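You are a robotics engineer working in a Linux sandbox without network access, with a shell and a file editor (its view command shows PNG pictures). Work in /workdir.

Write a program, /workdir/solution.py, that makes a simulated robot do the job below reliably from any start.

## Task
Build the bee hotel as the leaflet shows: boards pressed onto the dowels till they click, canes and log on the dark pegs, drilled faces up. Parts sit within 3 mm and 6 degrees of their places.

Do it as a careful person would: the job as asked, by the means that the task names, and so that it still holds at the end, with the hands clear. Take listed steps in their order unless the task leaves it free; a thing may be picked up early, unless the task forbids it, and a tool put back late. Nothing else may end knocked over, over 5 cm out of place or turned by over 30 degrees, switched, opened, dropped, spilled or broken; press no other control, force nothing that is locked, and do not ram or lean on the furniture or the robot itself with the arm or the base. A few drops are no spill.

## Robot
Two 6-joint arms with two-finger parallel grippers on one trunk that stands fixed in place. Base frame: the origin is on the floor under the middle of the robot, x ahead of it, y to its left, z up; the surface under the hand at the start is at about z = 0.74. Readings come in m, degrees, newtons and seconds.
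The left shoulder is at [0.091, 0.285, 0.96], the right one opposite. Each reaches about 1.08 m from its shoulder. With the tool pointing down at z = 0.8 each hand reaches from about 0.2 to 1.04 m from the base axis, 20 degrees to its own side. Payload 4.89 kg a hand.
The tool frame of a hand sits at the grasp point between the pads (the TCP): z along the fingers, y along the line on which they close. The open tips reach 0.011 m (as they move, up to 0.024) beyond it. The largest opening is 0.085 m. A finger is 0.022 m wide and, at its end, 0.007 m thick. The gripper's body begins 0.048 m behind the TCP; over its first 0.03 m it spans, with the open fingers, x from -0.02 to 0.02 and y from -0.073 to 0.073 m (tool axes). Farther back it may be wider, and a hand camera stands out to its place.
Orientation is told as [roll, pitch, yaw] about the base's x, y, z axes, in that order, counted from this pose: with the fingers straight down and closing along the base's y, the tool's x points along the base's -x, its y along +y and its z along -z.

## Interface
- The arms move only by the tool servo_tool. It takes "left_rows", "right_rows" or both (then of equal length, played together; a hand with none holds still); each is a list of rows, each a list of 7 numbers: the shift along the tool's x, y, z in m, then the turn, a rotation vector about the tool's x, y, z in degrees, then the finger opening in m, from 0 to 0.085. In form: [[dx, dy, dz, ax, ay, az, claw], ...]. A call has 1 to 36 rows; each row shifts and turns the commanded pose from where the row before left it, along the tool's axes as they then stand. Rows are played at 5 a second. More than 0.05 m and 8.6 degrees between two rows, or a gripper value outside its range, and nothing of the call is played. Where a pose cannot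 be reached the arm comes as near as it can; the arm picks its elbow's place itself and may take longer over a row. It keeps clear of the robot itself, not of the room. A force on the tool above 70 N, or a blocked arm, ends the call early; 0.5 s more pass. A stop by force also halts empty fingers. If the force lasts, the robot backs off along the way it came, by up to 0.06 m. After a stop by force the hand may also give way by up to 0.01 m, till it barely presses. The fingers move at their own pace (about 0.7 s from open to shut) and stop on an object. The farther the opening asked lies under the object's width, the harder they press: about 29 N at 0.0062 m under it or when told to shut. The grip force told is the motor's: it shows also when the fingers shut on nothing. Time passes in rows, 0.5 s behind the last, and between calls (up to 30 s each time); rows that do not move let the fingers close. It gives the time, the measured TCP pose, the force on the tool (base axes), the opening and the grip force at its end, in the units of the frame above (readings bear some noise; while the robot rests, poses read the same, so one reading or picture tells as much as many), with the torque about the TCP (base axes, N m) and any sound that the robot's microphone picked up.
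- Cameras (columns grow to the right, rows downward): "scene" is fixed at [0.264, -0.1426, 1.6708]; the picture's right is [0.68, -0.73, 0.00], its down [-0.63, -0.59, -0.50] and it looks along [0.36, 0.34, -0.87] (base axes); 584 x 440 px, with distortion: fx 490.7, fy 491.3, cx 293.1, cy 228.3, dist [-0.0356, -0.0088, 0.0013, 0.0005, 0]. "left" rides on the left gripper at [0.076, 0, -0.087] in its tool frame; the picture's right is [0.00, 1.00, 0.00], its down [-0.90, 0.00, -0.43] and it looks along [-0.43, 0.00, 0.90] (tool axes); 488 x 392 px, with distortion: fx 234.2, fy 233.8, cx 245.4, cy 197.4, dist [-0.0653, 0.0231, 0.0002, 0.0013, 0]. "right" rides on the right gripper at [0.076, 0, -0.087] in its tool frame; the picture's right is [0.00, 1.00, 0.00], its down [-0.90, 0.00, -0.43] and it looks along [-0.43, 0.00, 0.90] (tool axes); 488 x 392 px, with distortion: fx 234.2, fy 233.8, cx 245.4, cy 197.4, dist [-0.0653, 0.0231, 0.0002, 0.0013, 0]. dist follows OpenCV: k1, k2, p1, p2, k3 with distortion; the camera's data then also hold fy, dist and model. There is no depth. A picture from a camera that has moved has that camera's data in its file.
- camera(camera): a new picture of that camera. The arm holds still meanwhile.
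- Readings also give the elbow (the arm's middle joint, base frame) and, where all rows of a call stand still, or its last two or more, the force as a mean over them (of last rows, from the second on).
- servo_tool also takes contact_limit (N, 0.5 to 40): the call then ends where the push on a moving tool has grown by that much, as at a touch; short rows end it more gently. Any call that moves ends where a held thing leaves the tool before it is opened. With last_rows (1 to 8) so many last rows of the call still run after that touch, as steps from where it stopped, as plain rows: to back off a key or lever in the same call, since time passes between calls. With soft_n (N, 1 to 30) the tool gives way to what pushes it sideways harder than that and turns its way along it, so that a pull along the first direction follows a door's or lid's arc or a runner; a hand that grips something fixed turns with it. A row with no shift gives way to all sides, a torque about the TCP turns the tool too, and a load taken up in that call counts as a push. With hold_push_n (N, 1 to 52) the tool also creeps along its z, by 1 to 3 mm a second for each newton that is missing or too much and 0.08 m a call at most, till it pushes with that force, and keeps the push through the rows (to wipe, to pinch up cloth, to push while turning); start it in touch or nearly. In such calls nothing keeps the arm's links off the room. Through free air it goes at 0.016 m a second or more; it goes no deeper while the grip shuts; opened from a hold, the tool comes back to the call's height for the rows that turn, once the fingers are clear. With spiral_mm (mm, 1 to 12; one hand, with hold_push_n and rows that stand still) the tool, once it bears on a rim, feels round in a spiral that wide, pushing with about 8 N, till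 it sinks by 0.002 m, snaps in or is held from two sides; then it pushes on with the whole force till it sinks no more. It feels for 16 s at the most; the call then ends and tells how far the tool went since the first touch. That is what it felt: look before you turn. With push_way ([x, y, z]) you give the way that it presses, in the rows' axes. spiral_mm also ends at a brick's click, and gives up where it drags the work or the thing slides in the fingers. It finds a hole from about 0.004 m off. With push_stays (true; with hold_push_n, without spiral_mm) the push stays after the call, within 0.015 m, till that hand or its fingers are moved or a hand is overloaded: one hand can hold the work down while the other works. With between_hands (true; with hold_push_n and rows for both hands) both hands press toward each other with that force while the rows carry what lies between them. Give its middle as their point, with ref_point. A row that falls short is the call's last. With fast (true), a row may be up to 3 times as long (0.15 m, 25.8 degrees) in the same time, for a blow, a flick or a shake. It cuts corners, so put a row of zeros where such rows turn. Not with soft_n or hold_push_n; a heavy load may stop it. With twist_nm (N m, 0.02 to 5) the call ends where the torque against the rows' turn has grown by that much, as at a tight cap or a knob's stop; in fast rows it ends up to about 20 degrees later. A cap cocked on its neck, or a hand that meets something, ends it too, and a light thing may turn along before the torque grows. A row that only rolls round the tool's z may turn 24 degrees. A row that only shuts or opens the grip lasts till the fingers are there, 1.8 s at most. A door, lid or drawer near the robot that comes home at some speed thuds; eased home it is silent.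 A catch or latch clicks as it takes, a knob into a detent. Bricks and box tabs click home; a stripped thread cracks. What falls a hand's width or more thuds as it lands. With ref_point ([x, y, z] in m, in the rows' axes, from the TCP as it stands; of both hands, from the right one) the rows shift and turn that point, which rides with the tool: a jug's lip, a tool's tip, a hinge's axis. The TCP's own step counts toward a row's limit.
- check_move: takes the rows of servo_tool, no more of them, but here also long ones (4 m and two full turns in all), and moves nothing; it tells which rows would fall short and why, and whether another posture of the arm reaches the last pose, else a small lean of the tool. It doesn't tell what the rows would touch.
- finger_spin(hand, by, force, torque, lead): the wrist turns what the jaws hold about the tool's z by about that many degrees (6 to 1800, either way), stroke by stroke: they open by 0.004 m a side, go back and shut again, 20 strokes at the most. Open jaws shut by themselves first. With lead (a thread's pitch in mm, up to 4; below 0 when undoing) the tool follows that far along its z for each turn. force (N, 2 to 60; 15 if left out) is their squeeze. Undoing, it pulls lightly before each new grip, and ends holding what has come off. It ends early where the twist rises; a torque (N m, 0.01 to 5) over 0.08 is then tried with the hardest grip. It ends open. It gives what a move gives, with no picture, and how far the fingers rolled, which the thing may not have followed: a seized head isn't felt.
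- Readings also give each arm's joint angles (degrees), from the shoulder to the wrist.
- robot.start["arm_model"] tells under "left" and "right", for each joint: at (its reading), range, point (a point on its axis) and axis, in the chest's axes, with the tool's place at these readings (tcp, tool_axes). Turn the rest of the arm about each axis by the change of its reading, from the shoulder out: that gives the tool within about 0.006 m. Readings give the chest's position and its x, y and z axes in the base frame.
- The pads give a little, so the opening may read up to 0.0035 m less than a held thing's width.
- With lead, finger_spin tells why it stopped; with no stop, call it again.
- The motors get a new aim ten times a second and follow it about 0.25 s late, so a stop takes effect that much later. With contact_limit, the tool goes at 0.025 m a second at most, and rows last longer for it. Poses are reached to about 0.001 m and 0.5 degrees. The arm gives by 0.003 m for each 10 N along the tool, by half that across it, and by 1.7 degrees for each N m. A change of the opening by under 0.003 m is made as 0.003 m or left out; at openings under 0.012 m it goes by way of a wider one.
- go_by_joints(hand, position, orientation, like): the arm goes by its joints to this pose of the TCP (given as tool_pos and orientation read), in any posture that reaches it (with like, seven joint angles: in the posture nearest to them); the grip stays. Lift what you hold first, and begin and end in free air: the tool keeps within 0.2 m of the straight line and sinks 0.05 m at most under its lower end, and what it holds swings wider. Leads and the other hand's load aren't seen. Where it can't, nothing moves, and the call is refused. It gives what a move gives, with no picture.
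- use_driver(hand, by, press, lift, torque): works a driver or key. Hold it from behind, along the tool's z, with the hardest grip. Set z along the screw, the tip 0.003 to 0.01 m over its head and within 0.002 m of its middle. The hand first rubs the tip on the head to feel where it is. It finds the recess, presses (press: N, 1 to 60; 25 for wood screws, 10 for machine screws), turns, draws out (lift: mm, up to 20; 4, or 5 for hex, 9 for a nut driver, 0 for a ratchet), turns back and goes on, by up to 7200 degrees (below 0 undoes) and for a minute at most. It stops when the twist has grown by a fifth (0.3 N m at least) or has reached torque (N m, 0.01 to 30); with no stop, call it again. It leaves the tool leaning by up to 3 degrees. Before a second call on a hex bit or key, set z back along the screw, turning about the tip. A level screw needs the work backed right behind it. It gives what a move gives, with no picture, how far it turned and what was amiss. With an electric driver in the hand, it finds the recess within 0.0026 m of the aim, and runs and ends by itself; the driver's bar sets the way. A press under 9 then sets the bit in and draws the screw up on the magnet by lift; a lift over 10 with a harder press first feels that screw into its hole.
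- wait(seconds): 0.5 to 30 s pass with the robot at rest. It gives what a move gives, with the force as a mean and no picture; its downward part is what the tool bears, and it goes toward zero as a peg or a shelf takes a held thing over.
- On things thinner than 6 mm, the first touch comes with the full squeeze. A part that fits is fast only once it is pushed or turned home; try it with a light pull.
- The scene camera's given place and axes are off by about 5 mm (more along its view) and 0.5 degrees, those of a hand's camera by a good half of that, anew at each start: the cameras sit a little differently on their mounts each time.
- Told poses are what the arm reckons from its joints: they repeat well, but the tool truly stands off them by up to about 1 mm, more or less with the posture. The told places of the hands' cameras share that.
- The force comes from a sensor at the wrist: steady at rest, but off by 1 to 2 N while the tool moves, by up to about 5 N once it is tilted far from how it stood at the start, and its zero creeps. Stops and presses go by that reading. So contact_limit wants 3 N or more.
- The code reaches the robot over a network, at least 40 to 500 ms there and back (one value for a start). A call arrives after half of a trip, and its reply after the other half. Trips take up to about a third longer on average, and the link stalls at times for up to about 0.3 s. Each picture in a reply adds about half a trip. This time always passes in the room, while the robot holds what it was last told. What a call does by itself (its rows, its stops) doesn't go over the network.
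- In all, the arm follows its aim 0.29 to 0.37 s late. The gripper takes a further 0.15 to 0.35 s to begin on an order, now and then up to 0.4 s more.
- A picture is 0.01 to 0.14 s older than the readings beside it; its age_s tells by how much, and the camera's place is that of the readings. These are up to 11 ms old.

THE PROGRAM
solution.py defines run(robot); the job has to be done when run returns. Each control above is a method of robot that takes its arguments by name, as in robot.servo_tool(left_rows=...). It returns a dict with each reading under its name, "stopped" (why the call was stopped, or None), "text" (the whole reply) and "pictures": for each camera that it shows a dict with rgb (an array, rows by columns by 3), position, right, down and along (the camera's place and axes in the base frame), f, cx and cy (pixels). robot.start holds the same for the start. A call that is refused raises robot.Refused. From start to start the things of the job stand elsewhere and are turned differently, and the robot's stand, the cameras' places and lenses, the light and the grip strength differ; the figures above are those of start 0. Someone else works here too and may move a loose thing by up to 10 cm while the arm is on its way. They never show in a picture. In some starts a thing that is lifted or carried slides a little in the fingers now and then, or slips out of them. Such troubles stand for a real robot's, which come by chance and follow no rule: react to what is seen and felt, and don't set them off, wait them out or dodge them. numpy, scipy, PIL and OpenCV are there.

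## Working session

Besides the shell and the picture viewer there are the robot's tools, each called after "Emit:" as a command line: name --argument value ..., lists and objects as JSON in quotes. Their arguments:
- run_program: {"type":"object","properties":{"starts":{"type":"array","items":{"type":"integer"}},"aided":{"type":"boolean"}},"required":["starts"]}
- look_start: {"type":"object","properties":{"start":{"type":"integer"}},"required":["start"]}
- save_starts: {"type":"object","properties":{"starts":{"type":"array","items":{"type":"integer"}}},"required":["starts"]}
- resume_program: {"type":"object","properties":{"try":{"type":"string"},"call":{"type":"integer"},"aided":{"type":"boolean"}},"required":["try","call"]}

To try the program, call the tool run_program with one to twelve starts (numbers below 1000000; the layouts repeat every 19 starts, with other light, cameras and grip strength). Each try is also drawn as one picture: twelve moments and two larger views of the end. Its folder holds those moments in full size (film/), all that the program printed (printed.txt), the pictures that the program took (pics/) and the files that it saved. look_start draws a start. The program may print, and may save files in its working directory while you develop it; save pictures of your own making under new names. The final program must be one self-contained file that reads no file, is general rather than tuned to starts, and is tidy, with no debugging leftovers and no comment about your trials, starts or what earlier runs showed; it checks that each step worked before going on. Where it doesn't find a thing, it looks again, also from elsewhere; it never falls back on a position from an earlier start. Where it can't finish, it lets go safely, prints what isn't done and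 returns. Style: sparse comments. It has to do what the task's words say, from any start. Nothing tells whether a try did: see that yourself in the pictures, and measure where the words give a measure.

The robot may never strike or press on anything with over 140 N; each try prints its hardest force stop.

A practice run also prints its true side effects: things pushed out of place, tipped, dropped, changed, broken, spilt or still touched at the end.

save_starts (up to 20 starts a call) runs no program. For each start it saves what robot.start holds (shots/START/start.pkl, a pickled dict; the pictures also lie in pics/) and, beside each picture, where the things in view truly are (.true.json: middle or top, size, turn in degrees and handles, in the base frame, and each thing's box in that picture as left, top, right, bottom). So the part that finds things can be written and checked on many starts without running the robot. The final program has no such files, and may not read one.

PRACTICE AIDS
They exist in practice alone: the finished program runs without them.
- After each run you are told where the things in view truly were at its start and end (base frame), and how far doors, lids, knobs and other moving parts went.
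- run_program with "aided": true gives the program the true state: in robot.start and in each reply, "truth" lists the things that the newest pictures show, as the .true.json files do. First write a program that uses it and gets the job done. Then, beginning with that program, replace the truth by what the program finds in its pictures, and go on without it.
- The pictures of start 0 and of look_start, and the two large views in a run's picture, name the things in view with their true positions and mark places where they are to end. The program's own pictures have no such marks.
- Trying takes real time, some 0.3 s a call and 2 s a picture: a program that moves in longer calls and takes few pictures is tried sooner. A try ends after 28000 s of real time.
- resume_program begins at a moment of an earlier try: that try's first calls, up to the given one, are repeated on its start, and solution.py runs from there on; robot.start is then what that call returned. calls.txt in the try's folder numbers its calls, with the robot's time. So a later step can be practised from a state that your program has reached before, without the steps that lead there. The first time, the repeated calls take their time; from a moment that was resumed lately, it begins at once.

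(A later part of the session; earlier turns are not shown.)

```bash
cd /workdir && cat src/d_arm.py
```

```text
# ---------------------------------------------------------------- arms

OPEN = 0.085
CLEAR = 0.872
LANE = 0.78
LEAST_STEP = freedom((1, 1, 1), (0.5, 0.5, 0.5))

Posture = collections.namedtuple("Posture", "spare swing roll joints")
Load = collections.namedtuple("Load", "kind H width")


class Trouble(Exception):
    """A step did not go as it should."""


def facing(yaw, lean=0):
    """The tool's axes with the camera behind it and the fingers leaning ahead, both along yaw."""
    return turn("yz", [-lean, yaw]) @ DOWN


class Arm:
    def __init__(self, robot, name):
        self.robot, self.name = robot, name
        self.side = 1 if name == "left" else -1
        self.rest = pose((0.45, 0.41 * self.side, 1.08), DOWN)
        self.fix = np.eye(4)
        self.claw, self.load, self.snaps = OPEN, None, 0
        self.read(robot.start)
        model = robot.start["arm_model"][name]
        chest = pose(robot.start["chest position"], np.array(robot.start["chest axes"]).T)
        points, across = np.array(model["point"]), np.array(model["axis"][1])
        in_plane = points - np.outer(points @ across, across)
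        self.base = apply(chest, points[0])
        self.length = sum(np.linalg.norm(in_plane[b] - in_plane[a]) for a, b in ((1, 3), (3, 4)))
        self.offset = abs((points[5] - points[0]) @ across)
        wrist = model["tcp"] - points[5]
        self.wrist, self.hand = abs(wrist @ model["axis"][5]), abs(wrist @ model["axis"][6])

    def read(self, reply):
        self.T = pose(reply[self.name + "_tool_pos"], turn("xyz", reply[self.name + "_orientation"]) @ DOWN)
        self.force = np.array(reply[self.name + "_ft_force"])
        self.opening = reply[self.name + "_finger_gap"]
        self.snaps += sum(line.startswith("heard") and ("snap" in line or "click" in line) for line in reply["text"].splitlines())
        log_reply(self, reply)  #dev
        if self.load and (self.opening < (self.load.width - 4) * MM or "left the tool" in reply["text"]):
            kind, self.load = self.load.kind, None
            raise Trouble(f"the {kind} left the {self.name} hand")

    def posture(self, T):
        """For a tool pose: the arm's spare length and heading, the roll of its last joint, the places of the two before."""
        w = T[:3, 3] - self.hand * T[:3, 2] - self.base
        swing = np.arctan2(w[1], w[0]) + self.side * np.arcsin(min(self.offset / np.hypot(w[0], w[1]), 1))
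        across = np.array([-np.sin(swing), np.cos(swing), 0])
        ahead = unit(np.cross(T[:3, 2], across))
        joints = np.array([w, w - self.wrist * ahead + self.side * self.offset * across])
        roll = np.degrees(np.arctan2(-ahead @ T[:3, 1], -ahead @ T[:3, 0]))
        return Posture(self.length - np.linalg.norm(joints[1]), np.degrees(swing), roll, joints + self.base)

    def reaches(self, *poses, spare=0.012):
        """Whether the arm takes these poses with its wrist above the parts and away from the trunk."""
        return all(p.spare > spare and abs(p.roll) < 160 and (p.joints.min(0) > (0.3, -np.inf, WRIST_FLOOR)).all() for p in map(self.posture, poses))

    def split(self, T):
        """A pose as position, lean and a yaw that is unwound like the last joint."""
        axis = np.cross(-UP, T[:3, 2])
        lean = unit(axis) * np.radians(angle(-UP, T[:3, 2]))
        _, swing, roll, _ = self.posture(T)
        yaw = heading(Rotation.from_rotvec(-lean).apply(-T[:3, 0]))
        return np.r_[T[:3, 3], lean, swing + roll + wrap(yaw - swing - roll)]

    def shape(self):
        hand = gripper(round(self.opening / MM))
        return hand.joined(SHAPES[self.load.kind], self.load.H) if self.load else hand

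    def above(self, T):
        """The pose, raised till hand and load clear all that stands on the table."""
        return raised(T, max(CLEAR - min(lowest(self.shape(), T), lowest(gripper(85, True), T)), 0))

    def play(self, rows, **options):
        rows = [[*map(float, row), self.claw] for row in rows]
        reply = self.robot.servo_tool(**{self.name + "_rows": rows}, **options)
        self.read(reply)
        return reply["stopped"]

    def move(self, *targets, pace=0.04, **options):
        """Goes straight from target to target in the servo's least steps. Returns why it stopped, if it did."""
        T, rows = self.T, []
        for start, target in zip((T, *targets), targets):
            a, b = self.split(start), self.split(target)
            degrees = np.degrees(np.linalg.norm(b[3:6] - a[3:6])) + abs(b[6] - a[6])
            n = int(np.ceil(max(np.linalg.norm(b[:3] - a[:3]) / pace, degrees / 7.5, 1)))
            steps = np.r_[0.35, 0.7, np.ones(n - 2), 0.7, 0.35] if n > 2 and pace > 0.01 else np.ones(n)
            for c in a + np.outer(np.cumsum(steps) / steps.sum(), b - a):
                aim = pose(c[:3], Rotation.from_rotvec(c[3:6]).as_matrix() @ turn("z", c[6]) @ DOWN)
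                row = np.round(twist(inv(T) @ aim) / LEAST_STEP) * LEAST_STEP
                if row.any():
                    T = T @ nudge(row)
                    rows.append([*row[:3], *np.degrees(row[3:])])
        for first in range(0, len(rows), 36):
            stopped = self.play(rows[first:first + 36], **options)
            if stopped:
                return stopped
        return None

    def go(self, *targets, **options):
        """A move that has to arrive."""
        stopped = self.move(*targets, **options)
        if stopped or np.linalg.norm(self.T[:3, 3] - targets[-1][:3, 3]) > 6 * MM:
            raise Trouble(f"the {self.name} hand did not get where it should: {stopped}")

    def fly(self, T):
        """Goes up and over to T; long ways and turns are made in front of the leaflet."""
        way = [self.above(self.T), T]
        if np.linalg.norm((T - self.T)[:2, 3]) > 0.08 or np.linalg.norm(twist(inv(self.T) @ T)[3:]) > 0.35:
            way[1:1] = [shifted(W, (min(LANE - W[0, 3] + min(self.hand * W[0, 2], 0), 0), 0, 0)) for W in way]
        self.go(*way)

    def lower(self, T):
        """A gentle move that may end at a touch just short of T."""
        stopped = self.move(T, pace=0.01, contact_limit=5)
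        if np.linalg.norm((self.T - T)[:3, 3]) > (3 if stopped else 6) * MM:
            raise Trouble(f"the {self.name} hand met something on its way down")

    def withdraw(self, by=0.035):
        """Draws the fingers straight back, then goes up."""
        self.move(self.T @ pose((0, 0, -by)), pace=0.008)
        self.move(self.above(self.T), pace=0.02)

    def align(self, T, point):
        """Turns the tool as T, then brings a point of the tool's frame to where T has it."""
        self.go(T)
        for _ in range(8):
            error = apply(inv(self.T) @ T, point) - point
            if np.abs(error[:2]).max() < 0.35 * MM:
                return
            self.play([np.r_[error, 0, 0, 0]])

    def feel(self, depth, limit=5):
        """Goes down by depth at most. Returns whether it touched."""
        return bool(self.move(raised(self.T, -depth), pace=0.004, contact_limit=limit))

    def push(self, force, **options):
        self.play(np.zeros((6, 6)), hold_push_n=force, **options)

    def grip(self, claw):
        self.claw = float(np.clip(claw, 0, OPEN))
        self.play(np.zeros((2, 6)))

    def release(self, by):
        self.load = None
        self.grip(self.opening + by)

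    def look(self):
        self.read(self.robot.wait(seconds=0.5))
        return View(self.robot.camera(camera=self.name)["pictures"][self.name], self.T, self.shape(), self.fix)

    def gauge(self, view, anew=True):
        """Fits the load in a view. Takes its pose in the fingers anew, or tells whether it seems to have slid."""
        kind, H, width = self.load
        bare = copy.copy(view)
        bare.hand = gripper(round(self.opening / MM))
        pads, fits = view.tool @ pose((0, 0, 0.02)), []
        for down, pitch in itertools.product(range(0, 26, 4), (0, -6, 6)):
            start = pads @ pose((0, 0, down * MM), turn("y", pitch)) @ inv(pads) @ view.tool @ H
            T, share = fit(Thing(kind, start), [bare], (), HELD, pads)
            fits.append((share - 0.005 * (min(down, 12) + 2 * abs(pitch)), inv(view.tool) @ T))
        share, best = max(fits, key=lambda f: f[0])
        same = fit(Thing(kind, view.tool @ H), [bare], (), HELD / 3, pads, (2, 1.5))[1]
        note("load", "anew" * anew, tshow(inv(H) @ best), share, same, true_load(self, Thing(kind, view.tool @ H)))  #dev
        if anew and share > 0.5:
            self.load = Load(kind, best, width)
        return share > max(same + 0.1, 0.5) and apart(SHAPES[kind], H, best) > 2.5 * MM

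    def viewpoint(self, P, yaw, distance, lean=0):
        """A pose with P in the free part of the picture; the tool leans further ahead where that is needed to reach."""
        yaw += heading(P - self.base)
        for lean in range(lean, 45, 5):
            R = facing(yaw, lean)
            ray = R @ MOUNT[:3, :3] @ unit(np.array([0, -0.35 if self.load else -0.15, 1]))
            T = self.above(pose(P - distance * ray - R @ MOUNT[:3, 3], R))
            if self.reaches(T, spare=0.03):
                return T
        return None
```

```bash
cd /workdir && head -c 29000 src/e_job.py
```

```text
# ---------------------------------------------------------------- the job

SLACK = 18
TRIES = 8
FLOOR_FACE = -78.5
LOOKOUTS = {
    "right": ((0.6, -0.02, 0, 0), (0.8, -0.02, 0, 0), (0.8, -0.24, 0, 0), (0.6, -0.24, 0, 0)),
    "left": ((0.58, 0.42, 60, 10), (0.78, 0.42, 60, 10), (0.8, 0.34, 0, 0), (0.8, 0.12, 0, 0), (0.6, 0.12, 0, 0), (0.6, 0.34, 0, 0)),
}

Grasp = collections.namedtuple("Grasp", "cost arm thing spin grip")


def levelled(T, like):
    """The pose like, moved and turned on the level as far as T is."""
    R = turn("z", heading((T[:3, :3] @ like[:3, :3].T)[:, 0]))
    return pose((*T[:2, 3], like[2, 3]), R @ like[:3, :3])


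class Job:
    def __init__(self, robot):
        self.left, self.right = Arm(robot, "left"), Arm(robot, "right")
        self.busy, self.hotel, self.bench = self.left, None, None
        self.loose, self.racks, self.built = [], [], []
        self.strays, self.missed, self.inserting, self.unsure = [], [], False, False
        self.rounds = itertools.cycle(((0, 0), (0.05, 30), (-0.05, -30)))

    @property
    def things(self):
        return self.loose + [self.hotel]

    def missing(self):
        at_hand = self.loose + [arm.load for arm in (self.left, self.right) if arm.load]
        return collections.Counter(s.kind for s in STEPS[len(self.built):]) - collections.Counter(t.kind for t in at_hand)

    # ------------------------------------------------------------ getting about

    def travel(self, arm, T):
        """Goes up, over everything and down to T, with the other arm and the leaflet out of the way."""
        other = self.right if arm is self.left else self.left
        if np.linalg.norm(other.T[:3, 3] - other.rest[:3, 3]) > 0.02:
            other.fly(other.rest)
        self.busy = arm
        arm.fly(arm.above(T))
        if arm.T[2, 3] > T[2, 3] + 3 * MM:
            arm.lower(T)

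    def clears(self, arm, T, width=85):
        return self.bench.clears(apply(T, gripper(width, True).wire), 5 * MM) and self.bench.clears(arm.posture(T).joints, 0.06)

    def views(self, arm, poses):
        arm.claw = arm.claw if arm.load else OPEN
        return [self.travel(arm, T) or arm.look() for T in poses]

    def around(self, P, distance, sides, arm=None):
        """Views of a point from several sides (yaw, lean), by default with the hand that gets most of them."""
        options = []
        for a in [arm] if arm else (self.left, self.right):
            poses = [a.viewpoint(P, yaw, distance, lean) for yaw, lean in sides]
            poses = [T for T in poses if T is not None and self.clears(a, T)]
            options.append((len(poses) + 0.5 * a.side * np.sign(P[1] + 0.05), a, poses))
        return self.views(*max(options, key=lambda o: o[0])[1:])

    # ------------------------------------------------------------ finding things

    def look_over(self):
        """Views of the whole bench by the left and by the right hand, from other places than last time."""
        shift, yaw = next(self.rounds)
        right, left = [
            self.views(arm, [pose((x - abs(shift), y - shift, 1.05), facing(yaw + a, lean)) for x, y, a, lean in LOOKOUTS[arm.name]])
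            for arm in (self.right, self.left)
        ]
        self.bench = Bench(left + right)
        return left, right

    def first_survey(self):
        for _ in range(3):
            self.hotel = None
            self.left.fix[:] = np.eye(4)
            left, right = self.look_over()
            if self.find_hotel(left, BENCH):
                close = self.around(self.hotel.T[:3, 3], 0.25, ((-75, 0), (0, -12), (0, 15), (90, 0)), self.left)
                if self.calibrate(self.left, left, close, RESTING):
                    break
        else:
            raise Trouble("the back board is not to be seen")
        self.calibrate(self.right, right, [], RESTING / 1000)
        self.bench = Bench(left + right)
        for kind, count in self.missing().items():
            self.loose += detect(kind, count, left + right, self.things)
        for thing in self.loose:
            if thing.kind == "cane" or thing.kind in DOWEL_SPAN:
                self.racks.append(Thing("stand" if thing.kind == "cane" else "rack", thing.T))
        self.take_stock(left + right, BENCH)

    def survey(self):
        left, right = self.look_over()
        self.find_hotel(left + right, BENCH)
        self.take_stock(left + right, BENCH)

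    def find_hotel(self, views, area):
        """Finds the hotel by its red ridge post and its outline."""
        last = self.hotel or Thing("back", pose((TABLE + PLATE) * UP))
        poses = [T for _, T in candidates(last, TOPS["roof"], views, area, 5)] + [last.T] * bool(self.hotel)
        fits = [fit(Thing("back", T, shape=last.shape), views, reaches=(6, 4, 3, 2)) for T in poses]
        note("find_hotel", [round(r[1], 2) for r in fits])  #dev
        T, share = max(fits, key=lambda f: f[1], default=(None, 0))
        if share > 0.55:
            self.hotel = Thing("back", levelled(T, last.T), shape=last.shape)
        return share > 0.55

    def calibrate(self, arm, far, close, free):
        """Corrects the pose of a hand's camera on the back board."""
        fits = [(0.6, self.hotel.T, np.eye(4))]
        for x, y in itertools.product((0, -5, 5), repeat=2):
            arm.fix[:] = pose((x * MM, y * MM, 0))
            board = Thing("back", fit(self.hotel, far, free=free, reaches=(8, 6, 4))[0])
            T, share = fit(board, far + close, free=free, reaches=(8, 6, 4, 3, 2, 1.5), calibrate=True)
            note("calibrate", arm.name, show(T), share, tshow(arm.fix))  #dev
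            fits.append((share, T, arm.fix.copy()))
            if share > 0.82:
                break
        share, T, arm.fix[:] = max(fits, key=lambda f: f[0])
        self.hotel.T = levelled(T, self.hotel.T)
        return share > 0.6

    def sight_hotel(self, view, step=None):
        """Takes the hotel's pose from a view of the left hand. Returns whether it still stands about where it stood."""
        newest = [Thing(step.kind, self.hotel.T @ step.place)] if step else []
        T, share = refit(self.hotel, [view], self.loose + newest)
        note("hotel", show(T), share)  #dev
        if share < 0.55:
            middle = self.hotel.T[:3, 3]
            views = self.around(middle, 0.33, ((-45, 0), (0, 0), (45, 0)), self.left)
            if not views or not self.find_hotel(views, middle[:2] + [[-0.26], [0.26]]):
                raise Trouble("the hotel is not where it was")
            return False
        moved = apart(self.hotel.shape, self.hotel.T, T)
        self.hotel.T = levelled(T, self.hotel.T)
        return moved < 4 * MM

    def take_stock(self, views, area):
        """Checks the loose parts against the views, and follows up in an area what looks like a missing one."""
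        for thing in list(self.loose):
            blockers = [(t.shape, t.T) for t in self.things if t is not thing]
            clear = [view for view in views if view.sees(apply(thing.T, thing.shape.wire), blockers).mean() > 0.7]
            if len(clear) > 1:
                T, share = refit(thing, clear, self.things)
                note("stock", thing.kind, show(T), share)  #dev
                thing.T = levelled(T, thing.T)
                if share < 0.45:
                    self.loose.remove(thing)
        for kind in self.missing():
            decoys = []
            while self.missing()[kind] and len(decoys) < 3:
                fits = [settle(Thing(kind, T), views, self.things) for T in guesses(kind, views, self.things + decoys, area)]
                note("guesses", kind, [(show(T), round(share, 2)) for T, share in fits])  #dev
                if not fits:
                    break
                T, share = max(fits, key=lambda f: f[1])
                if share < 0.45 or not self.examine(Thing(kind, T)):
                    decoys.append(Thing(kind, T))

    def examine(self, thing):
        """Looks at a part from all sides. If it is there, tells its drilled face and adds it to the loose ones."""
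        views = self.around(thing.middle, 0.24, ((-90, 25), (-30, 20), (30, 20), (90, 25)))
        if len(views) < 2:
            return False
        thing.T, share = settle(thing, views, self.things)
        if thing.kind == "cane":
            verdicts = [(thing.T @ flip)[2, 2] for flip in flips("cane")]
        else:
            options = [Thing(thing.kind, thing.T @ flip) for flip in flips(thing.kind)]
            verdicts = [drilled(t, views, self.things) + 0.01 * t.T[2, 2] for t in options]
        thing.T = thing.T @ flips(thing.kind)[np.argmax(verdicts)]
        thing.T = laid(thing)
        note("examine", thing.kind, show(thing.T), share, np.round(verdicts, 2), "tilt", angle(thing.T[:3, 2], UP), true_load(None, thing))  #dev
        if share < 0.6 or lowest(thing.shape, thing.T) > CLEAR or any(t.shape.distances(apply(inv(t.T), [thing.middle]))[0] < 0 for t in self.things):
            return False
        self.loose.append(thing)
        self.strays.append(thing)
        return True

    def search(self, near):
        """Looks for what is missing: round a point, then all over the bench."""
        P = np.r_[near[:2], TABLE + 0.03]
        views = self.around(P, 0.34, ((-70, 10), (0, -15), (0, 15), (70, 10)))
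        if len(views) > 1:
            self.take_stock(views, P[:2] + [[-0.18], [0.18]])
        if self.missing():
            self.survey()

    def bare_spots(self, near, room):
        """Spots of bare table, the better first: near a point, with that much room, and back from the table's edge."""
        spots = self.bench.cells[::10, ::10].reshape(-1, 3)
        rooms = self.bench.room(spots)
        for thing in self.things:
            rooms = np.minimum(rooms, thing.shape.distances(apply(inv(thing.T), spots)))
        costs = np.linalg.norm(spots - near, axis=1) - 10 * np.minimum(rooms, room) + 3 * (self.bench.front + 0.1 - spots[:, 0]).clip(0)
        order = np.argsort(costs)
        return spots[order[rooms[order] > 0.025]]

    def gauge_load(self, step):
        """Measures the left hand's load near the hotel, turned as it is to go in, with bare table behind it."""
        arm = self.left
        T = arm.above(self.goal(step))
        eye, foot = (T @ MOUNT)[:3, 3], (T @ arm.load.H)[:3, 3]
        behind = eye + (foot - eye) * (eye[2] - TABLE) / (eye[2] - foot[2])
        poses = (shifted(T, P - behind) for P in self.bare_spots(behind, 0.05))
        self.travel(arm, next((W for W in poses if self.bench.front + 0.07 < W[0, 3] < LANE and arm.reaches(W) and self.clears(arm, W)), T))
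        arm.gauge(arm.look())
        if (SIZE[step.kind][2] * MM - apply(inv(arm.load.H), tip(arm.opening) * UP)[2]) < 7 * MM:
            raise Trouble(f"the {step.kind} has slid too far in the fingers")

    # ------------------------------------------------------------ fetching

    def cost(self, arm, T, width, thing=None):
        """How awkward a grasp pose is; inf where it is out of reach or the hand has no room."""
        top, opening = raised(T, 0.135), min(width + SLACK, 85)
        if not (over_table(T, width) and arm.reaches(T, top) and self.clears(arm, T, opening)):
            return np.inf
        hand, room = gripper(opening, True), 0.008
        for t in self.things + self.racks:
            if t is not thing and room > 1.5 * MM and np.linalg.norm(t.middle - T[:3, 3]) < 0.25:
                room = min(room, gap(hand, T, t.shape, t.T, room))
        if room <= 1.5 * MM:
            return np.inf
        P = apply(T, hand.wire)
        risk = np.mean((self.bench.room(P) < 0) & (P[:, 2] < TABLE + 0.06))
        missed = sum(apart(hand, T, M) < 0.04 for M in self.missed)
        spare, _, roll, _ = arm.posture(top)
        lean = angle(T[:3, 2], -UP)
        return abs(roll) / 120 + lean / 40 + (lean / 40) ** 2 + (0.008 - room) * 300 + max(0.04 - spare, 0) * 20 + 10 * risk + 3 * missed

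    def grasps(self, things, arms, grips):
        """Workable grasps out of grips with their costs, the best first."""
        options, found = [], []
        for thing in things:
            spins = [f @ s for f in (flips("cane") if thing.kind == "cane" else [np.eye(4)]) for s in turns(thing.kind)]
            for spin, (grip, cost) in itertools.product(spins, grips):
                _, across, down = (thing.T @ spin)[2, :3] @ grip[:3, :3]
                if down < -0.65 and abs(across) < (0.3 if thing.kind in ROUND else 0.75):
                    options.append((cost + 3 * abs(across), 3 + 3 * down, thing, spin, grip))
        for cost, leaning, thing, spin, grip in sorted(options, key=lambda o: o[0] + o[1]):
            if found and cost + leaning > min(g.cost for g in found):
                break
            for arm in arms:
                total = cost + self.cost(arm, thing.T @ spin @ grip, breadth(thing.kind, grip), thing)
                if np.isfinite(total):
                    found.append(Grasp(total, arm, thing, spin, grip))
        return sorted(found, key=lambda g: g.cost)

    def pick(self, grasp):
        _, arm, thing, spin, grip = grasp
        width = breadth(thing.kind, grip)
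        arm.claw = min((width + SLACK) * MM, OPEN)
        self.travel(arm, arm.above(thing.T @ spin @ grip @ pose((0, 0, -0.03))))
        self.loose.remove(thing)
        if thing.upright:
            T, share = refit(thing, [arm.look()], self.things)
            note("pick", arm.name, thing.kind, show(T), share, tshow(inv(thing.T) @ T))  #dev
            if share < 0.48 or np.linalg.norm(T[:3, 3] - thing.T[:3, 3]) > 0.01:
                raise Trouble(f"the {thing.kind} is not where it was")
            thing.T = levelled(T, thing.T)
        T = thing.T @ spin @ grip
        note("grasp", arm.name, thing.kind, show(T @ pose(R=DOWN)), width, grasp.cost)  #dev
        self.missed.append(T)
        arm.go(arm.above(T @ pose((0, 0, -0.03))))
        if angle(T[:3, 2], -UP) > 2:
            arm.lower(T @ pose((0, 0, -0.03)))
        arm.lower(T)
        arm.grip(0)
        if abs(arm.opening - width * MM) > 4 * MM:
            raise Trouble(f"the {arm.name} hand did not get hold of the {thing.kind}")
        self.missed.pop()
        arm.load = Load(thing.kind, nudge(twist(inv(arm.T) @ T) * [1, 0, 1, 0, 1, 0]) @ inv(grip), width)
        note("gripped", arm.opening * 1000, arm.force)  #dev
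        arm.go(raised(arm.T, 0.03), pace=0.008)
        arm.go(arm.above(arm.T))

    def free_place(self, arm):
        """A pose on the table for the load, from which the left hand can take it."""
        kind, H, width = arm.load
        rest = stance(kind, inv(H))[1]
        if rest is None:
            raise Trouble(f"the {kind} cannot be put down as it is held")
        near = np.r_[(self.hotel.T[:2, 3] + arm.T[:2, 3]) / 2, TABLE]
        for P in self.bare_spots(near, 0.045 if rest[2, 2] > 0.9 else 0.07):
            if not self.left.reaches(raised(pose(P), 0.135) @ hold(kind, 20), spare=0.04):
                continue
            options = []
            for yaw in range(0, 360, 20):
                thing = Thing(kind, flat(*P[:2], 0, yaw) @ rest)
                T = thing.T @ inv(H)
                if arm.reaches(T) and self.bench.room(apply(thing.T, thing.shape.corners)).min() > 0.015:
                    if min(thing.gap(t) for t in self.things) > 0.028:
                        options.append((self.cost(arm, T, width), thing))
            for cost, thing in sorted(options, key=lambda o: o[0])[:3]:
                if np.isfinite(cost) and (not thing.upright or self.grasps([thing], [self.left], [(hold(kind, 28), 0)])):
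                    return thing
        raise Trouble(f"there is no room for the {kind}")

    def set_down(self, arm):
        thing = self.free_place(arm)
        note("set_down", show(thing.T), show(thing.T @ inv(arm.load.H) @ pose(R=DOWN)))  #dev
        self.travel(arm, arm.above(thing.T @ inv(arm.load.H)))
        arm.gauge(arm.look())
        self.travel(arm, raised(thing.T, 0.03) @ inv(arm.load.H))
        if not arm.feel(0.04, 3):
            raise Trouble(f"the table is not felt under the {thing.kind}")
        thing.T = levelled(arm.T @ arm.load.H, thing.T)
        arm.release(0.016)
        arm.withdraw()
        if thing.upright and not self.unsure:
            self.loose.append(thing)
        elif not self.examine(thing):
            raise Trouble(f"the {thing.kind} does not stay where it was put")

    def plans(self, step):
        """Lists of grasps by preference: strays first; to build with, to bring a part near, or to stand it up."""
        kind = step.kind
        flip = min((0, 180), key=lambda a: abs(self.left.posture(self.hotel.T @ step.place @ flat(0, 0, 0, a) @ hold(kind, 20)).roll))
        things = [t for t in self.loose if t.kind == kind]
        for group in ([t for t in things if t in self.strays], things):
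            standing = [t for t in group if t.upright]
            yield True, self.grasps(standing, [self.left], [(hold(kind, step.depth, -step.along if flip else step.along), 0)])
            for leans in ((0,), (-15, 15), (-30, 30), (-45, 45)):
                yield False, self.grasps(standing, [self.left, self.right], [(hold(kind, 28, 0, lean), 0) for lean in leans])
            if group:
                yield False, self.grasps(group, [self.left, self.right], all_grips(kind))

    def fetch(self, step):
        """Gets a part for the step into the left hand, by way of the table where it cannot be taken as it is."""
        for _ in range(TRIES):
            direct, grasps = next((plan for plan in self.plans(step) if plan[1]), (False, None))
            if not grasps:
                raise Trouble(f"no {step.kind} is to be had")
            self.unsure = not grasps[0].thing.upright
            self.pick(grasps[0])
            if direct:
                return self.gauge_load(step)
            self.set_down(grasps[0].arm)
        raise Trouble(f"the {step.kind} could not be brought near")

    # ------------------------------------------------------------ building

    def goal(self, step, height=0.0, aside=0.0, change=np.eye(4)):
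        """The left tool's pose with its load that high over its place."""
        H = self.left.load.H
        poses = [self.hotel.T @ pose(aside * step.aside + height * UP) @ change @ step.place @ flat(0, 0, 0, a) @ inv(H) for a in (0, 180)]
        if step.along:
            return min(poses, key=lambda T: (T[:3, 3] @ self.hotel.T[:3, 1]))
        return min(poses, key=lambda T: abs(self.left.posture(T).roll))

    def height(self):
        """How high the left hand's load is over the back board."""
        return (self.left.T @ self.left.load.H)[2, 3] - self.hotel.T[2, 3]

    def approach(self, step, height):
        """Brings the load down to that height beside its place, looking at it and at the hotel on the way."""
        arm, gauged = self.left, 0
        for _ in range(TRIES):
            self.travel(arm, arm.above(self.goal(step, 0, 1)))
            for low in (False, True):
                if low:
                    arm.go(arm.above(self.goal(step, 0, 1)))
                    arm.lower(self.goal(step, height, 1))
                view = arm.look()
                if gauged < 2 and arm.gauge(view, anew=False):
                    note("SLID")  #dev
                    self.gauge_load(step)
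                    gauged += 1
                    break
                if not self.sight_hotel(view):
                    break
            else:
                return
        raise Trouble("the hotel does not stand still")

    def tip_in(self, step):
        """Dips one lower edge of a block into the frame, sets it against the floor board and rights the block."""
        arm, first = self.left, step.place[0, 3] < 0

        def tipped(x, y, z, degrees):
            edge = pose(np.array([x, FLOOR_FACE + y, z]) * MM, turn("x", degrees))
            return self.goal(step, change=edge @ pose((0, 0.0235 - step.place[1, 3], 0)))

        x = 3 if first else -1.5
        arm.go(tipped(3, 3, 75, 7), pace=0.008)
        arm.align(tipped(x, 3, 73, 7), arm.load.H[:3, 3])
        arm.go(tipped(x, 3, 66, 7), pace=0.004, contact_limit=6)
        arm.go(*[tipped(x, -0.5 - k / 2, 66, 7 - 1.75 * k) for k in range(5)], pace=0.004)
        note("tipped", arm.force)  #dev
        arm.go(tipped(x, -2.5, 50, 0), pace=0.004, contact_limit=8)
        arm.go(tipped(-1.5 if first else -1, -2, 30, 0), pace=0.004, contact_limit=8)

    def insert(self, step):
        """Sets the load in its place, or lets it sink there from where the fingers run out of room.

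        Returns whether it was felt to reach the back board.
        """
        arm = self.left
        slant = step.place @ pose(R=turn("x", step.slant)) @ inv(step.place)
        hand = gripper(arm.load.width + 5, True)
        free = next(z for z in np.arange(0, 0.06, MM) if gap(hand, self.goal(step, z), self.hotel.shape, self.hotel.T) > 0.9 * MM)
        entry = 0.076 if step.kind == "block" else max(free, PIN + 0.005)
        self.approach(step, entry + 0.002)
        end, enough = free or -0.004, max(free + 0.003, 0.008)
        if step.kind == "block":
            self.tip_in(step)
        else:
            if step.slant:
                arm.go(self.goal(step, entry, change=slant), pace=0.01)
                entry, end, enough = PIN + 0.004, 0.004, 0.012
            arm.align(self.goal(step, entry, change=slant), arm.load.H[:3, 3])
            note("aligned", tshow(inv(self.goal(step, entry, change=slant) @ arm.load.H) @ arm.T @ arm.load.H), "free", free)  #dev
        arm.feel(self.height() - end, 4 if step.slant else 6)
        note("felt", 1, self.height() * 1000, arm.force)  #dev
        if self.height() > enough:
            arm.push(10, spiral_mm=3, push_way=(-arm.T[2, :3]).tolist())
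            note("spiral", self.height() * 1000, arm.force)  #dev
        if self.height() > enough:
            arm.feel(self.height() - end, 8)
        if self.height() > enough:
            raise Trouble(f"the {step.kind} does not go in")
        arm.release(0.003 if step.slant else 0.005)
        arm.move(arm.T @ pose((0, 0, -(step.depth + 5) * MM)), pace=0.008)
        if step.slant:
            self.square_up(step)
        return free < 2 * MM

    def fingers_at(self, place, x, y, z, opening=0, degrees=0):
        """The left tool's pose with the finger tips at that point (mm) of a place's frame."""
        T = self.hotel.T @ place @ pose(np.array([x, y, z]) * MM + tip(opening * MM) * UP)
        return min((T @ flat(0, 0, 0, degrees + a) @ pose(R=DOWN) for a in (0, 180)), key=lambda T: abs(self.left.posture(T).roll))

    def square_up(self, step):
        """Rights a board that leans on its dowels by clamping it against the row of canes."""
        arm, side = self.left, np.sign(step.aside[1])
        width = 43 if side > 0 else 30
        arm.move(raised(arm.T, 0.02), pace=0.01)
        arm.claw = OPEN
        arm.go(self.fingers_at(step.place, 0, (5 - width / 2) * side, 112, 85))
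        arm.lower(self.fingers_at(step.place, 0, (5 - width / 2) * side, 58, 85))
        arm.grip((width - 2) * MM)
        arm.grip((width + 14) * MM)
        arm.go(raised(arm.T, 0.06), pace=0.02)
        self.sight_hotel(arm.look(), step)

    def touch(self, step):
        """Sets the shut fingers on the part's top. Returns the tool's pose for a part that is home."""
        arm = self.left
        options = [self.fingers_at(step.place, 0, y, SIZE[step.kind][2], 0, a) for y in (0, -6, 6) for a in (0, 90)]
        T = next((T for T in options if gap(gripper(0, True), T, self.hotel.shape, self.hotel.T) > 1.5 * MM), options[0])
        arm.grip(0)
        arm.go(raised(T, max(arm.T[2, 3] - T[2, 3], 0.022)))
        if not arm.feel(arm.T[2, 3] - T[2, 3] + 0.005):
            raise Trouble(f"the {step.kind} is not felt in its place")
        note("press touch", (arm.T[2, 3] - T[2, 3]) * 1000)  #dev
        return T

    def press(self, step):
        """Presses a board till it clicks, any other part lightly, and feels whether it is home."""
        arm = self.left
        T = self.touch(step)
        if step.slant and arm.T[2, 3] - T[2, 3] > 0.005:
            self.square_up(step)
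            T = self.touch(step)
        if arm.T[2, 3] - T[2, 3] > 0.009:
            raise Trouble(f"the {step.kind} stands too high")
        for force in (28, 40) if step.kind in DOWEL_SPAN else (10,) if arm.T[2, 3] - T[2, 3] > MM else ():
            arm.push(force)
            note("pressed", force, (arm.T[2, 3] - T[2, 3]) * 1000, arm.snaps)  #dev
            if arm.snaps:
                break
        proud = arm.T[2, 3] - T[2, 3]
        arm.move(raised(arm.T, 0.03), pace=0.01)
        if proud > 2 * MM or step.kind in DOWEL_SPAN and not arm.snaps and proud > 0.5 * MM:
            raise Trouble(f"the {step.kind} is not home")

    def seated(self, step):
        """Looks whether the step's part stands in its place."""
        arm = self.left
        for yaw in (None, -30, 30):
            T = arm.above(arm.T) if yaw is None else arm.viewpoint(self.hotel.T[:3, 3] + 0.07 * UP, yaw, 0.17)
            if T is None:
                continue
            views = self.views(arm, [T])
            if not self.sight_hotel(views[0], step):
                continue
            thing = Thing(step.kind, self.hotel.T @ step.place, TABLE + PLATE)
            T, share = fit(thing, views, [self.hotel], SEATED, thing.T)
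            note("seated", tshow(inv(thing.T) @ T), share, apart(thing.shape, thing.T, T) * 1000, true_load(arm, thing))  #dev
            if share > 0.62 and apart(thing.shape, thing.T, T) < 4 * MM:
                return True
        return False

    def recover(self, step):
        """Gets the hand clear and empty and finds what is missing. Returns whether the step's part is in its place."""
        arm = self.busy
        near = arm.T[:3, 3]
        if not arm.load and arm.opening < 0.08:
            arm.grip(max(arm.opening + 0.004, 0.016))
        if arm.load:
            arm.move(raised(arm.T, 0.03), pace=0.008)
        arm.withdraw(0 if arm.load else 0.03)
        if arm.load:
            if not self.inserting:
                self.survey()
            self.inserting = False
            self.set_down(arm)
            return False
        if self.inserting and self.seated(step):
            return True
        self.search(near)
        place = Thing(step.kind, self.hotel.T @ step.place)
        for thing in self.loose:
            if self.inserting and thing.kind == step.kind and thing.T[2, 2] > 0.998 and np.linalg.norm(thing.middle - place.middle) < 4 * MM:
                self.loose.remove(thing)
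                return True
        self.inserting = False
        return False

    def carry_out(self, step):
        trouble, self.inserting = None, False
        for _ in range(TRIES):
            try:
                if trouble and self.recover(step):
                    self.press(step)
                else:
                    self.fetch(step)
                    self.inserting, self.left.snaps = True, 0
                    if not self.insert(step) or step.kind in DOWEL_SPAN:
                        self.press(step)
                if not self.seated(step):
                    raise Trouble(f"the {step.kind} is not in its place")
                self.hotel.shape = self.hotel.shape.joined(SHAPES[step.kind], step.place)
                self.built.append(step)
                return
            except Trouble as error:
                trouble = error
                print(f"part {len(self.built) + 1}: {trouble}")
                note("TROUBLE", trouble)  #dev
                stop_here()  #dev
        raise trouble

    def build(self):
        if self.hotel is None:  #dev
            self.first_survey()  #dedent
        for step in STEPS[len(self.built):]:
            checkpoint(self)  #dev
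            self.carry_out(step)

    def finish(self):
        """Stands down what is still held and takes the hands away."""
        for arm in (self.left, self.right):
            try:
                if arm.load:
                    self.set_down(arm)
                arm.fly(arm.rest)
            except Trouble as trouble:
                print(trouble)


def run(robot):
    robot = Spy(robot)  #dev
    job = Job(robot)
    restore(job)  #dev
    try:
        job.build()
    except (Trouble, robot.Refused) as trouble:
        print(f"Stopped: {trouble}. Not built in:", ", ".join(step.kind for step in STEPS[len(job.built):]))
    else:
        print("The bee hotel is built.")
    job.finish()
```

```bash
cd /workdir && tail -c +29001 src/e_job.py; echo ------; cat dev.py; cat build.sh res.sh
```

```text
------
import json as _json, warnings as _w; _w.simplefilter('ignore',UserWarning)
def load_view(path,opening=0.085,fix=None):
    p=_json.load(open(path.replace('.png','.json'))); p['rgb']=cv2.imread(path)[...,::-1].copy()
    u,_,v=np.linalg.svd(np.array([p['right'],p['down'],p['along']],float).T)
    return View(p,pose(p['position'],u@v)@inv(MOUNT),gripper(round(opening/MM)),np.eye(4) if fix is None else fix)
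def pack(v):
    return dict(rgb=v.rgb.astype(np.uint8),f=v.focal[0],fy=v.focal[1],cx=v.centre[0],cy=v.centre[1],dist=v.dist,tool=v.tool,fix=v.fix.copy())
def unpack(p,opening=85): return View(p,p['tool'],gripper(opening),p['fix'])
def from_truth(t):
    kind=[k for k in SHAPES if k in t['name']][0]
    c=t['centre']
    if kind=='back': return Thing(kind,flat(c[0],c[1],TABLE+PLATE,t['yaw']))
    return Thing(kind,flat(c[0],c[1],t['foot_top_z'][0],t['yaw']+(90 if kind=='side' else 0)),0.772 if kind in DOWEL_SPAN else t['foot_top_z'][0])
def overlay(view,things,scale=2,others=None,crop=None):
    im=cv2.resize(view.rgb.astype(np.uint8)[...,::-1],None,fx=scale,fy=scale,interpolation=cv2.INTER_CUBIC)
    for t in things:
        P,D=view.edges(t.shape,t.T,[(o.shape,o.T) for o in (others or things) if o is not t],t.floor)
        if len(P):
            for p in (view.project(apply(t.T,P))+.5)*scale: cv2.circle(im,(int(p[0]),int(p[1])),scale//4,(255,255,0),-1)
    if crop: im=im[crop[1]*scale:crop[3]*scale,crop[0]*scale:crop[2]*scale]
    return im
def show(T):
    e=Rotation.from_matrix(T[:3,:3]).as_euler('xyz',degrees=True)
    return '[%.1f %.1f %.1f | %.2f %.2f %.2f]'%(*T[:3,3]*1000,*e)
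def tshow(T):
    v=twist(T); return '[%.2f %.2f %.2f | %.2f %.2f %.2f]'%(*v[:3]*1000,*np.degrees(v[3:]))
_LOG=None
def note(*a):
    print(*[round(x,3) if isinstance(x,(float,np.floating)) else x for x in a],file=_LOG,flush=True)
def log_reply(arm,reply):
    extra=[l[:110].replace('the force on the tool changed by as much as was asked; the commanded pose now lies on the r','touch') for l in reply['text'].split('\n') if l and not l.startswith(('left','right','clock','chest'))]
    if extra: note('      >',reply.get('clock'),arm.name,extra)

import pickle as _pickle, os as _os, time as _time
RESUME=None
class Spy:
    calls=0; truth=None
    def __init__(s,r): global _LOG; _LOG=open('log.txt','w'); Spy.tl=open('truth.jsonl','w'); s._r=r; s.start=r.start; s.Refused=r.Refused
    def __getattr__(s,n):
        f=getattr(s._r,n)
        def g(**k):
            Spy.calls+=1; o=f(**k)
            if n=='camera':
                Spy.truth=o.get('truth'); Spy.pic=Spy.calls
                if Spy.truth: Spy.tl.write(_json.dumps(dict(call=Spy.calls,clock=o.get('clock'),position=list(map(float,o['pictures'][k['camera']]['position'])),truth=Spy.truth),default=lambda x:np.asarray(x).tolist())+'\n'); Spy.tl.flush()
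            return o
        return g
def true_load(arm,thing):
    if not Spy.truth: return ''
    c=[t for t in Spy.truth if thing.kind in t['name']]
    if not c: return ''
    t=min(c,key=lambda t:np.linalg.norm(t['centre']-thing.middle))
    d=(t['centre']-thing.middle)@thing.T[:3,:3]*1000
    return 'true %s tilt %s'%(np.round(d,1),t['tilt']) if np.linalg.norm(d)<40 else ''
def checkpoint(job):
    b=job.bench
    st=dict(calls=Spy.calls,hotel=job.hotel.T,n=len(job.built),loose=[(t.kind,t.T,t.floor,t in job.strays) for t in job.loose],racks=[(t.kind,t.T) for t in job.racks],bench=(b.rooms.astype(np.float16),b.heights.astype(np.float16),b.front,b.end),fix=(job.left.fix,job.right.fix),claw=job.left.claw)
    import gzip
    _pickle.dump(st,gzip.open('state_%02d.pkl'%len(job.built),'wb')); note('checkpoint',len(job.built),'call',Spy.calls,STEPS[len(job.built)].kind,'cpu %.0f'%_time.process_time())
    if len(job.built)>=STOPAT: raise SystemExit('stop')
def restore(job):
    if not RESUME: return
    import gzip
    st=_pickle.load(gzip.open(RESUME,'rb')); Spy.calls=st['calls']
    job.built=list(STEPS[:st['n']]); sh=SHAPES['back']
    for s in job.built: sh=sh.joined(SHAPES[s.kind],s.place)
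    job.hotel=Thing('back',st['hotel'],shape=sh); job.loose=[Thing(*t[:3]) for t in st['loose']]; job.racks=[Thing(*t) for t in st['racks']]
    job.strays=[t for t,u in zip(job.loose,st['loose']) if u[3]]
    b=job.bench=Bench.__new__(Bench); b.rooms,b.heights,b.front,b.end=st['bench']; b.rooms=b.rooms.astype(np.float32); b.heights=b.heights.astype(np.float32); b.cells=grid(BENCH,TABLE,CELL)
    job.left.fix[:],job.right.fix[:]=st['fix']; job.left.claw=st['claw']

MAXTROUBLE=99; STOPAT=99
def stop_here():
    global MAXTROUBLE
    MAXTROUBLE-=1
    if MAXTROUBLE<0: raise SystemExit('too many troubles')
#!/bin/bash
cd /workdir; cat src/*.py "$@" > solution.py
#!/bin/bash
# res.sh run step maxtrouble stopat
cd /workdir; printf "RESUME='/workdir/runs/$1/state_%02d.pkl'; MAXTROUBLE=${3:-99}; STOPAT=${4:-99}\n" $2 > tmp/res.py; ./build.sh dev.py tmp/res.py; grep "checkpoint $2 " runs/$1/*.txt -h; date
```

```bash
cd /workdir && cat t50.py; echo ----; cat t49.py; echo ----; cat lib.py; echo ---; cat t42.py; echo ---; cat t32.py; echo; cat summ.py; ls runs | tail -30
```

```text
from t22 import *
for d,b,F in pickle.load(open('tmp/fallen.pkl','rb')):
    if (d[14:],b)!=('18',1): continue
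    D=pickle.load(open(f'{d}/drop{b}.pkl','rb')); V=[unpack(p) for p in D['views']]
    for k,T,c,new,sh in F:
        if not new or k!='cane': continue
        known=[Thing('back',D['hotel'])]+[Thing(*t) for t in D['loose']]+[Thing(f[0],f[1]) for f in F if f[1] is not T]
        vs=sorted([v for v in V if v.sees(c[None])[0]],key=lambda v:abs(np.linalg.norm(v.T[:3,3]-c)-0.33))[:4]
        area=c[:2]+[0.03,-0.02]+np.array([[-0.18],[0.18]]); print(c,[(t.kind,np.round(t.middle,2)) for t in known if t.kind=='cane'])
        G=[Thing(k,T) for T in tumbled(k,vs,known,area,3)]; print([t.middle for t in G])
        print([(s,Thing(k,T).middle) for s,T in candidates(Thing(k,on_table(k,turn('x',90))),FLANKS[k],vs,area,15)])
        cv2.imwrite('tmp/m.png',np.hstack([overlay(v,[Thing(k,T)]+known,1) for v in vs]))
----
from t22 import *
part_,n_=int(sys.argv[1]),int(sys.argv[2]); kinds=sys.argv[3:]; i=0
for d,b,F in pickle.load(open('tmp/fallen.pkl','rb')):
    D=pickle.load(open(f'{d}/drop{b}.pkl','rb')); V=[unpack(p) for p in D['views']]
    for k,T,c,new,sh in F:
        if not new or (kinds and k not in kinds): continue
        i+=1
        if i%n_!=part_: continue
        known=[Thing('back',D['hotel'])]+[Thing(*t) for t in D['loose']]+[Thing(f[0],f[1]) for f in F if f[1] is not T]
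        vs=sorted([v for v in V if v.sees(c[None])[0]],key=lambda v:abs(np.linalg.norm(v.T[:3,3]-c)-0.33))[:4]
        t0=time.time(); area=c[:2]+[0.03,-0.02]+np.array([[-0.18],[0.18]])
        G=strays(k,vs,known,area); t1=time.time()
        others=[np.array(u['centre']) for u in D['truth'] if k in u['name']]
        mark=lambda t:'*' if np.linalg.norm(t.middle-c)<0.012 else 'o' if min(np.linalg.norm(t.middle-o) for o in others)<0.012 else '~' if np.linalg.norm(t.middle-c)<0.06 else ''
        print(d[14:],b,k,'%.0f z%.3f'%(angle(T[:3,2],UP),c[2]),'tint %.2f'%tint(Thing(k,T),vs,known),'%.0fs'%(t1-t0),' '.join('%.2f/%.2f%s'%(s,tint(t,vs,known),mark(t)) for t,s in G if s>0.45),flush=True)
----
import glob as _g
for _f in sorted(_g.glob('/workdir/src/*.py'))+['/workdir/dev.py']: exec(compile(open(_f).read(),_f,'exec'))
from mont import mont
from truth import truth
import glob,time,pickle
np.set_printoptions(suppress=True,precision=4,linewidth=160)
---
from t32 import *
def board_cases():
    for name,k,T,known,racks,bench in pickle.load(open('tmp/boards.pkl','rb')):
        job=Job(R(int(name.split('.')[0]))); b=job.bench=Bench.__new__(Bench); b.rooms,b.heights,b.front,b.end=bench; b.cells=grid(BENCH,TABLE,CELL)
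        job.hotel=Thing(*known[0]); job.loose=[Thing(*t) for t in known[1:]]; job.racks=[Thing(*t) for t in racks]
        yield name,job,Thing(k,T)
if __name__=='__main__':
    ims=[]
    for name,job,th in board_cases():
        if th.upright: continue
        draw(job,[th]); im=cv2.imread('tmp/m.png')[60:,100:700]; cv2.putText(im,'%s %s slope %.0f'%(name,th.kind,90-abs(90-angle(th.T[:3,1],UP))),(10,30),0,1,(0,0,255),2); ims.append(cv2.resize(im,None,fx=.62,fy=.62,interpolation=cv2.INTER_AREA))
    while len(ims)%5: ims.append(ims[0]*0)
    cv2.imwrite('tmp/m.png',np.vstack([np.hstack(ims[i:i+5]) for i in range(0,len(ims),5)]))
---
from t31 import *
def load_job(d,k):
    job=Job(R(int(d.split('start')[1]))); lib.RESUME=f'{d}/state_{k:02d}.pkl'; restore(job); return job
def P6(x,y,z,a,b,c): return pose(np.array([x,y,z])*MM,turn('xyz',[a,b,c]))
def draw(job,extra=(),out='tmp/m.png'):
    b=job.bench; im=np.uint8(np.clip(128+b.rooms*2000,0,255)); im=cv2.cvtColor(im,cv2.COLOR_GRAY2BGR); im[b.heights>0,0]=255
    for t,c in [(t,(0,0,255)) for t in job.things]+[(t,(0,160,0)) for t in job.racks]+[(t,(0,255,255)) for t in extra]:
        for p in (apply(t.T,t.shape.wire)[:,:2]-BENCH[0])/CELL: cv2.circle(im,(int(p[1]),int(p[0])),1,c,-1)
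    cv2.imwrite(out,im[::-1,::-1])
if __name__=='__main__':
    job=load_job('runs/027_start13',11); draw(job)
    th=Thing('block',P6(514.1,-47.3,763.5,-23.67,90,-2.93)); T=P6(534.8,-39.5,777.6,0,-30,-159.26)@pose(R=DOWN)
    H=inv(T)@th.T; print(show(inv(H))); c,rest=stance('block',inv(H)); print(c,show(rest),job.bench.front,job.bench.end)
    for arm in (job.left,job.right):
      why=collections.Counter()
      for P in job.bare_spots(np.array([.6,0,.74]),.045):
        if not job.left.reaches(raised(pose(P), 0.135) @ hold('block', 20), spare=0.04): continue
        for yaw in range(0,360,20):
            t=Thing('block',flat(*P[:2],0,yaw)@rest); W=t.T@inv(H); p=arm.posture(W)
            why['z' if p.joints[:,2].min()<0.91 else 'x' if p.joints[:,0].min()<0.3 else 'roll' if abs(p.roll)>160 else 'spare' if p.spare<0.012 else 'ok']+=1
      print(why,p.joints)

import sys,re,glob
for d in sorted(sum([glob.glob('runs/'+a+'*') for a in sys.argv[1:]],[])):
    out=[];n=-1;mins={}
    for l in open(d+'/log.txt'):
        w=l.split()
        if not w: continue
        if w[0]=='checkpoint': n=int(w[1])
        def mn(k,v):
            if v<mins.get(k,(9,))[0]: mins[k]=(v,n)
        if w[0]=='hotel': mn('hotel',float(w[-1]))
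        if w[0]=='pick': mn('pick',float(l.split(']')[1].split()[0]))
        if w[0]=='seated': mn('seated',float(l.split(']')[1].split()[0]))
        if w[0]=='load' and w[1]=='anew':
            mn('load',float(l.split(']')[1].split()[0]))
            z=float(w[4])
            if abs(z)>2.8: out.append(f'{n}:z{z:.0f}')
        if w[0]=='TROUBLE': out.append(f'{n}:!'+' '.join(w[1:])[:60])
        if w[0]=='SLID': out.append(f'{n}:SLID')
        if w[0]=='find_hotel' : out.append(f'{n}:find')
        if w[0]=='set_down': out.append(f'{n}:relay')
        if w[0]=='spiral': out.append(f'{n}:sp{last:.0f}>{float(w[1]):.0f}')
        if w[0]=='felt': last=float(w[2])
        if w[0]=='press' and float(w[2])>2.5: out.append(f'{n}:touch{float(w[2]):.0f}')
        if w[0]=='pressed' and w[1]=='40': out.append(f'{n}:p40')
        if w[0]=='>' and 'thud' in l: out.append(f'{n}:THUD')
    print(d[5:],'n=%d'%n,mins,'\n   ',', '.join(out))
023_start15
023_start16
023_start17
023_start18
024_start15
025_start7
026_start10
026_start11
026_start13
026_start18
026_start2
026_start3
026_start7
026_start9
027_start13
027_start3
029_start20
029_start23
029_start24
029_start25
029_start26
029_start27
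029_start28
029_start29
029_start30
029_start32
029_start33
029_start36
030_start0
031_start0
```

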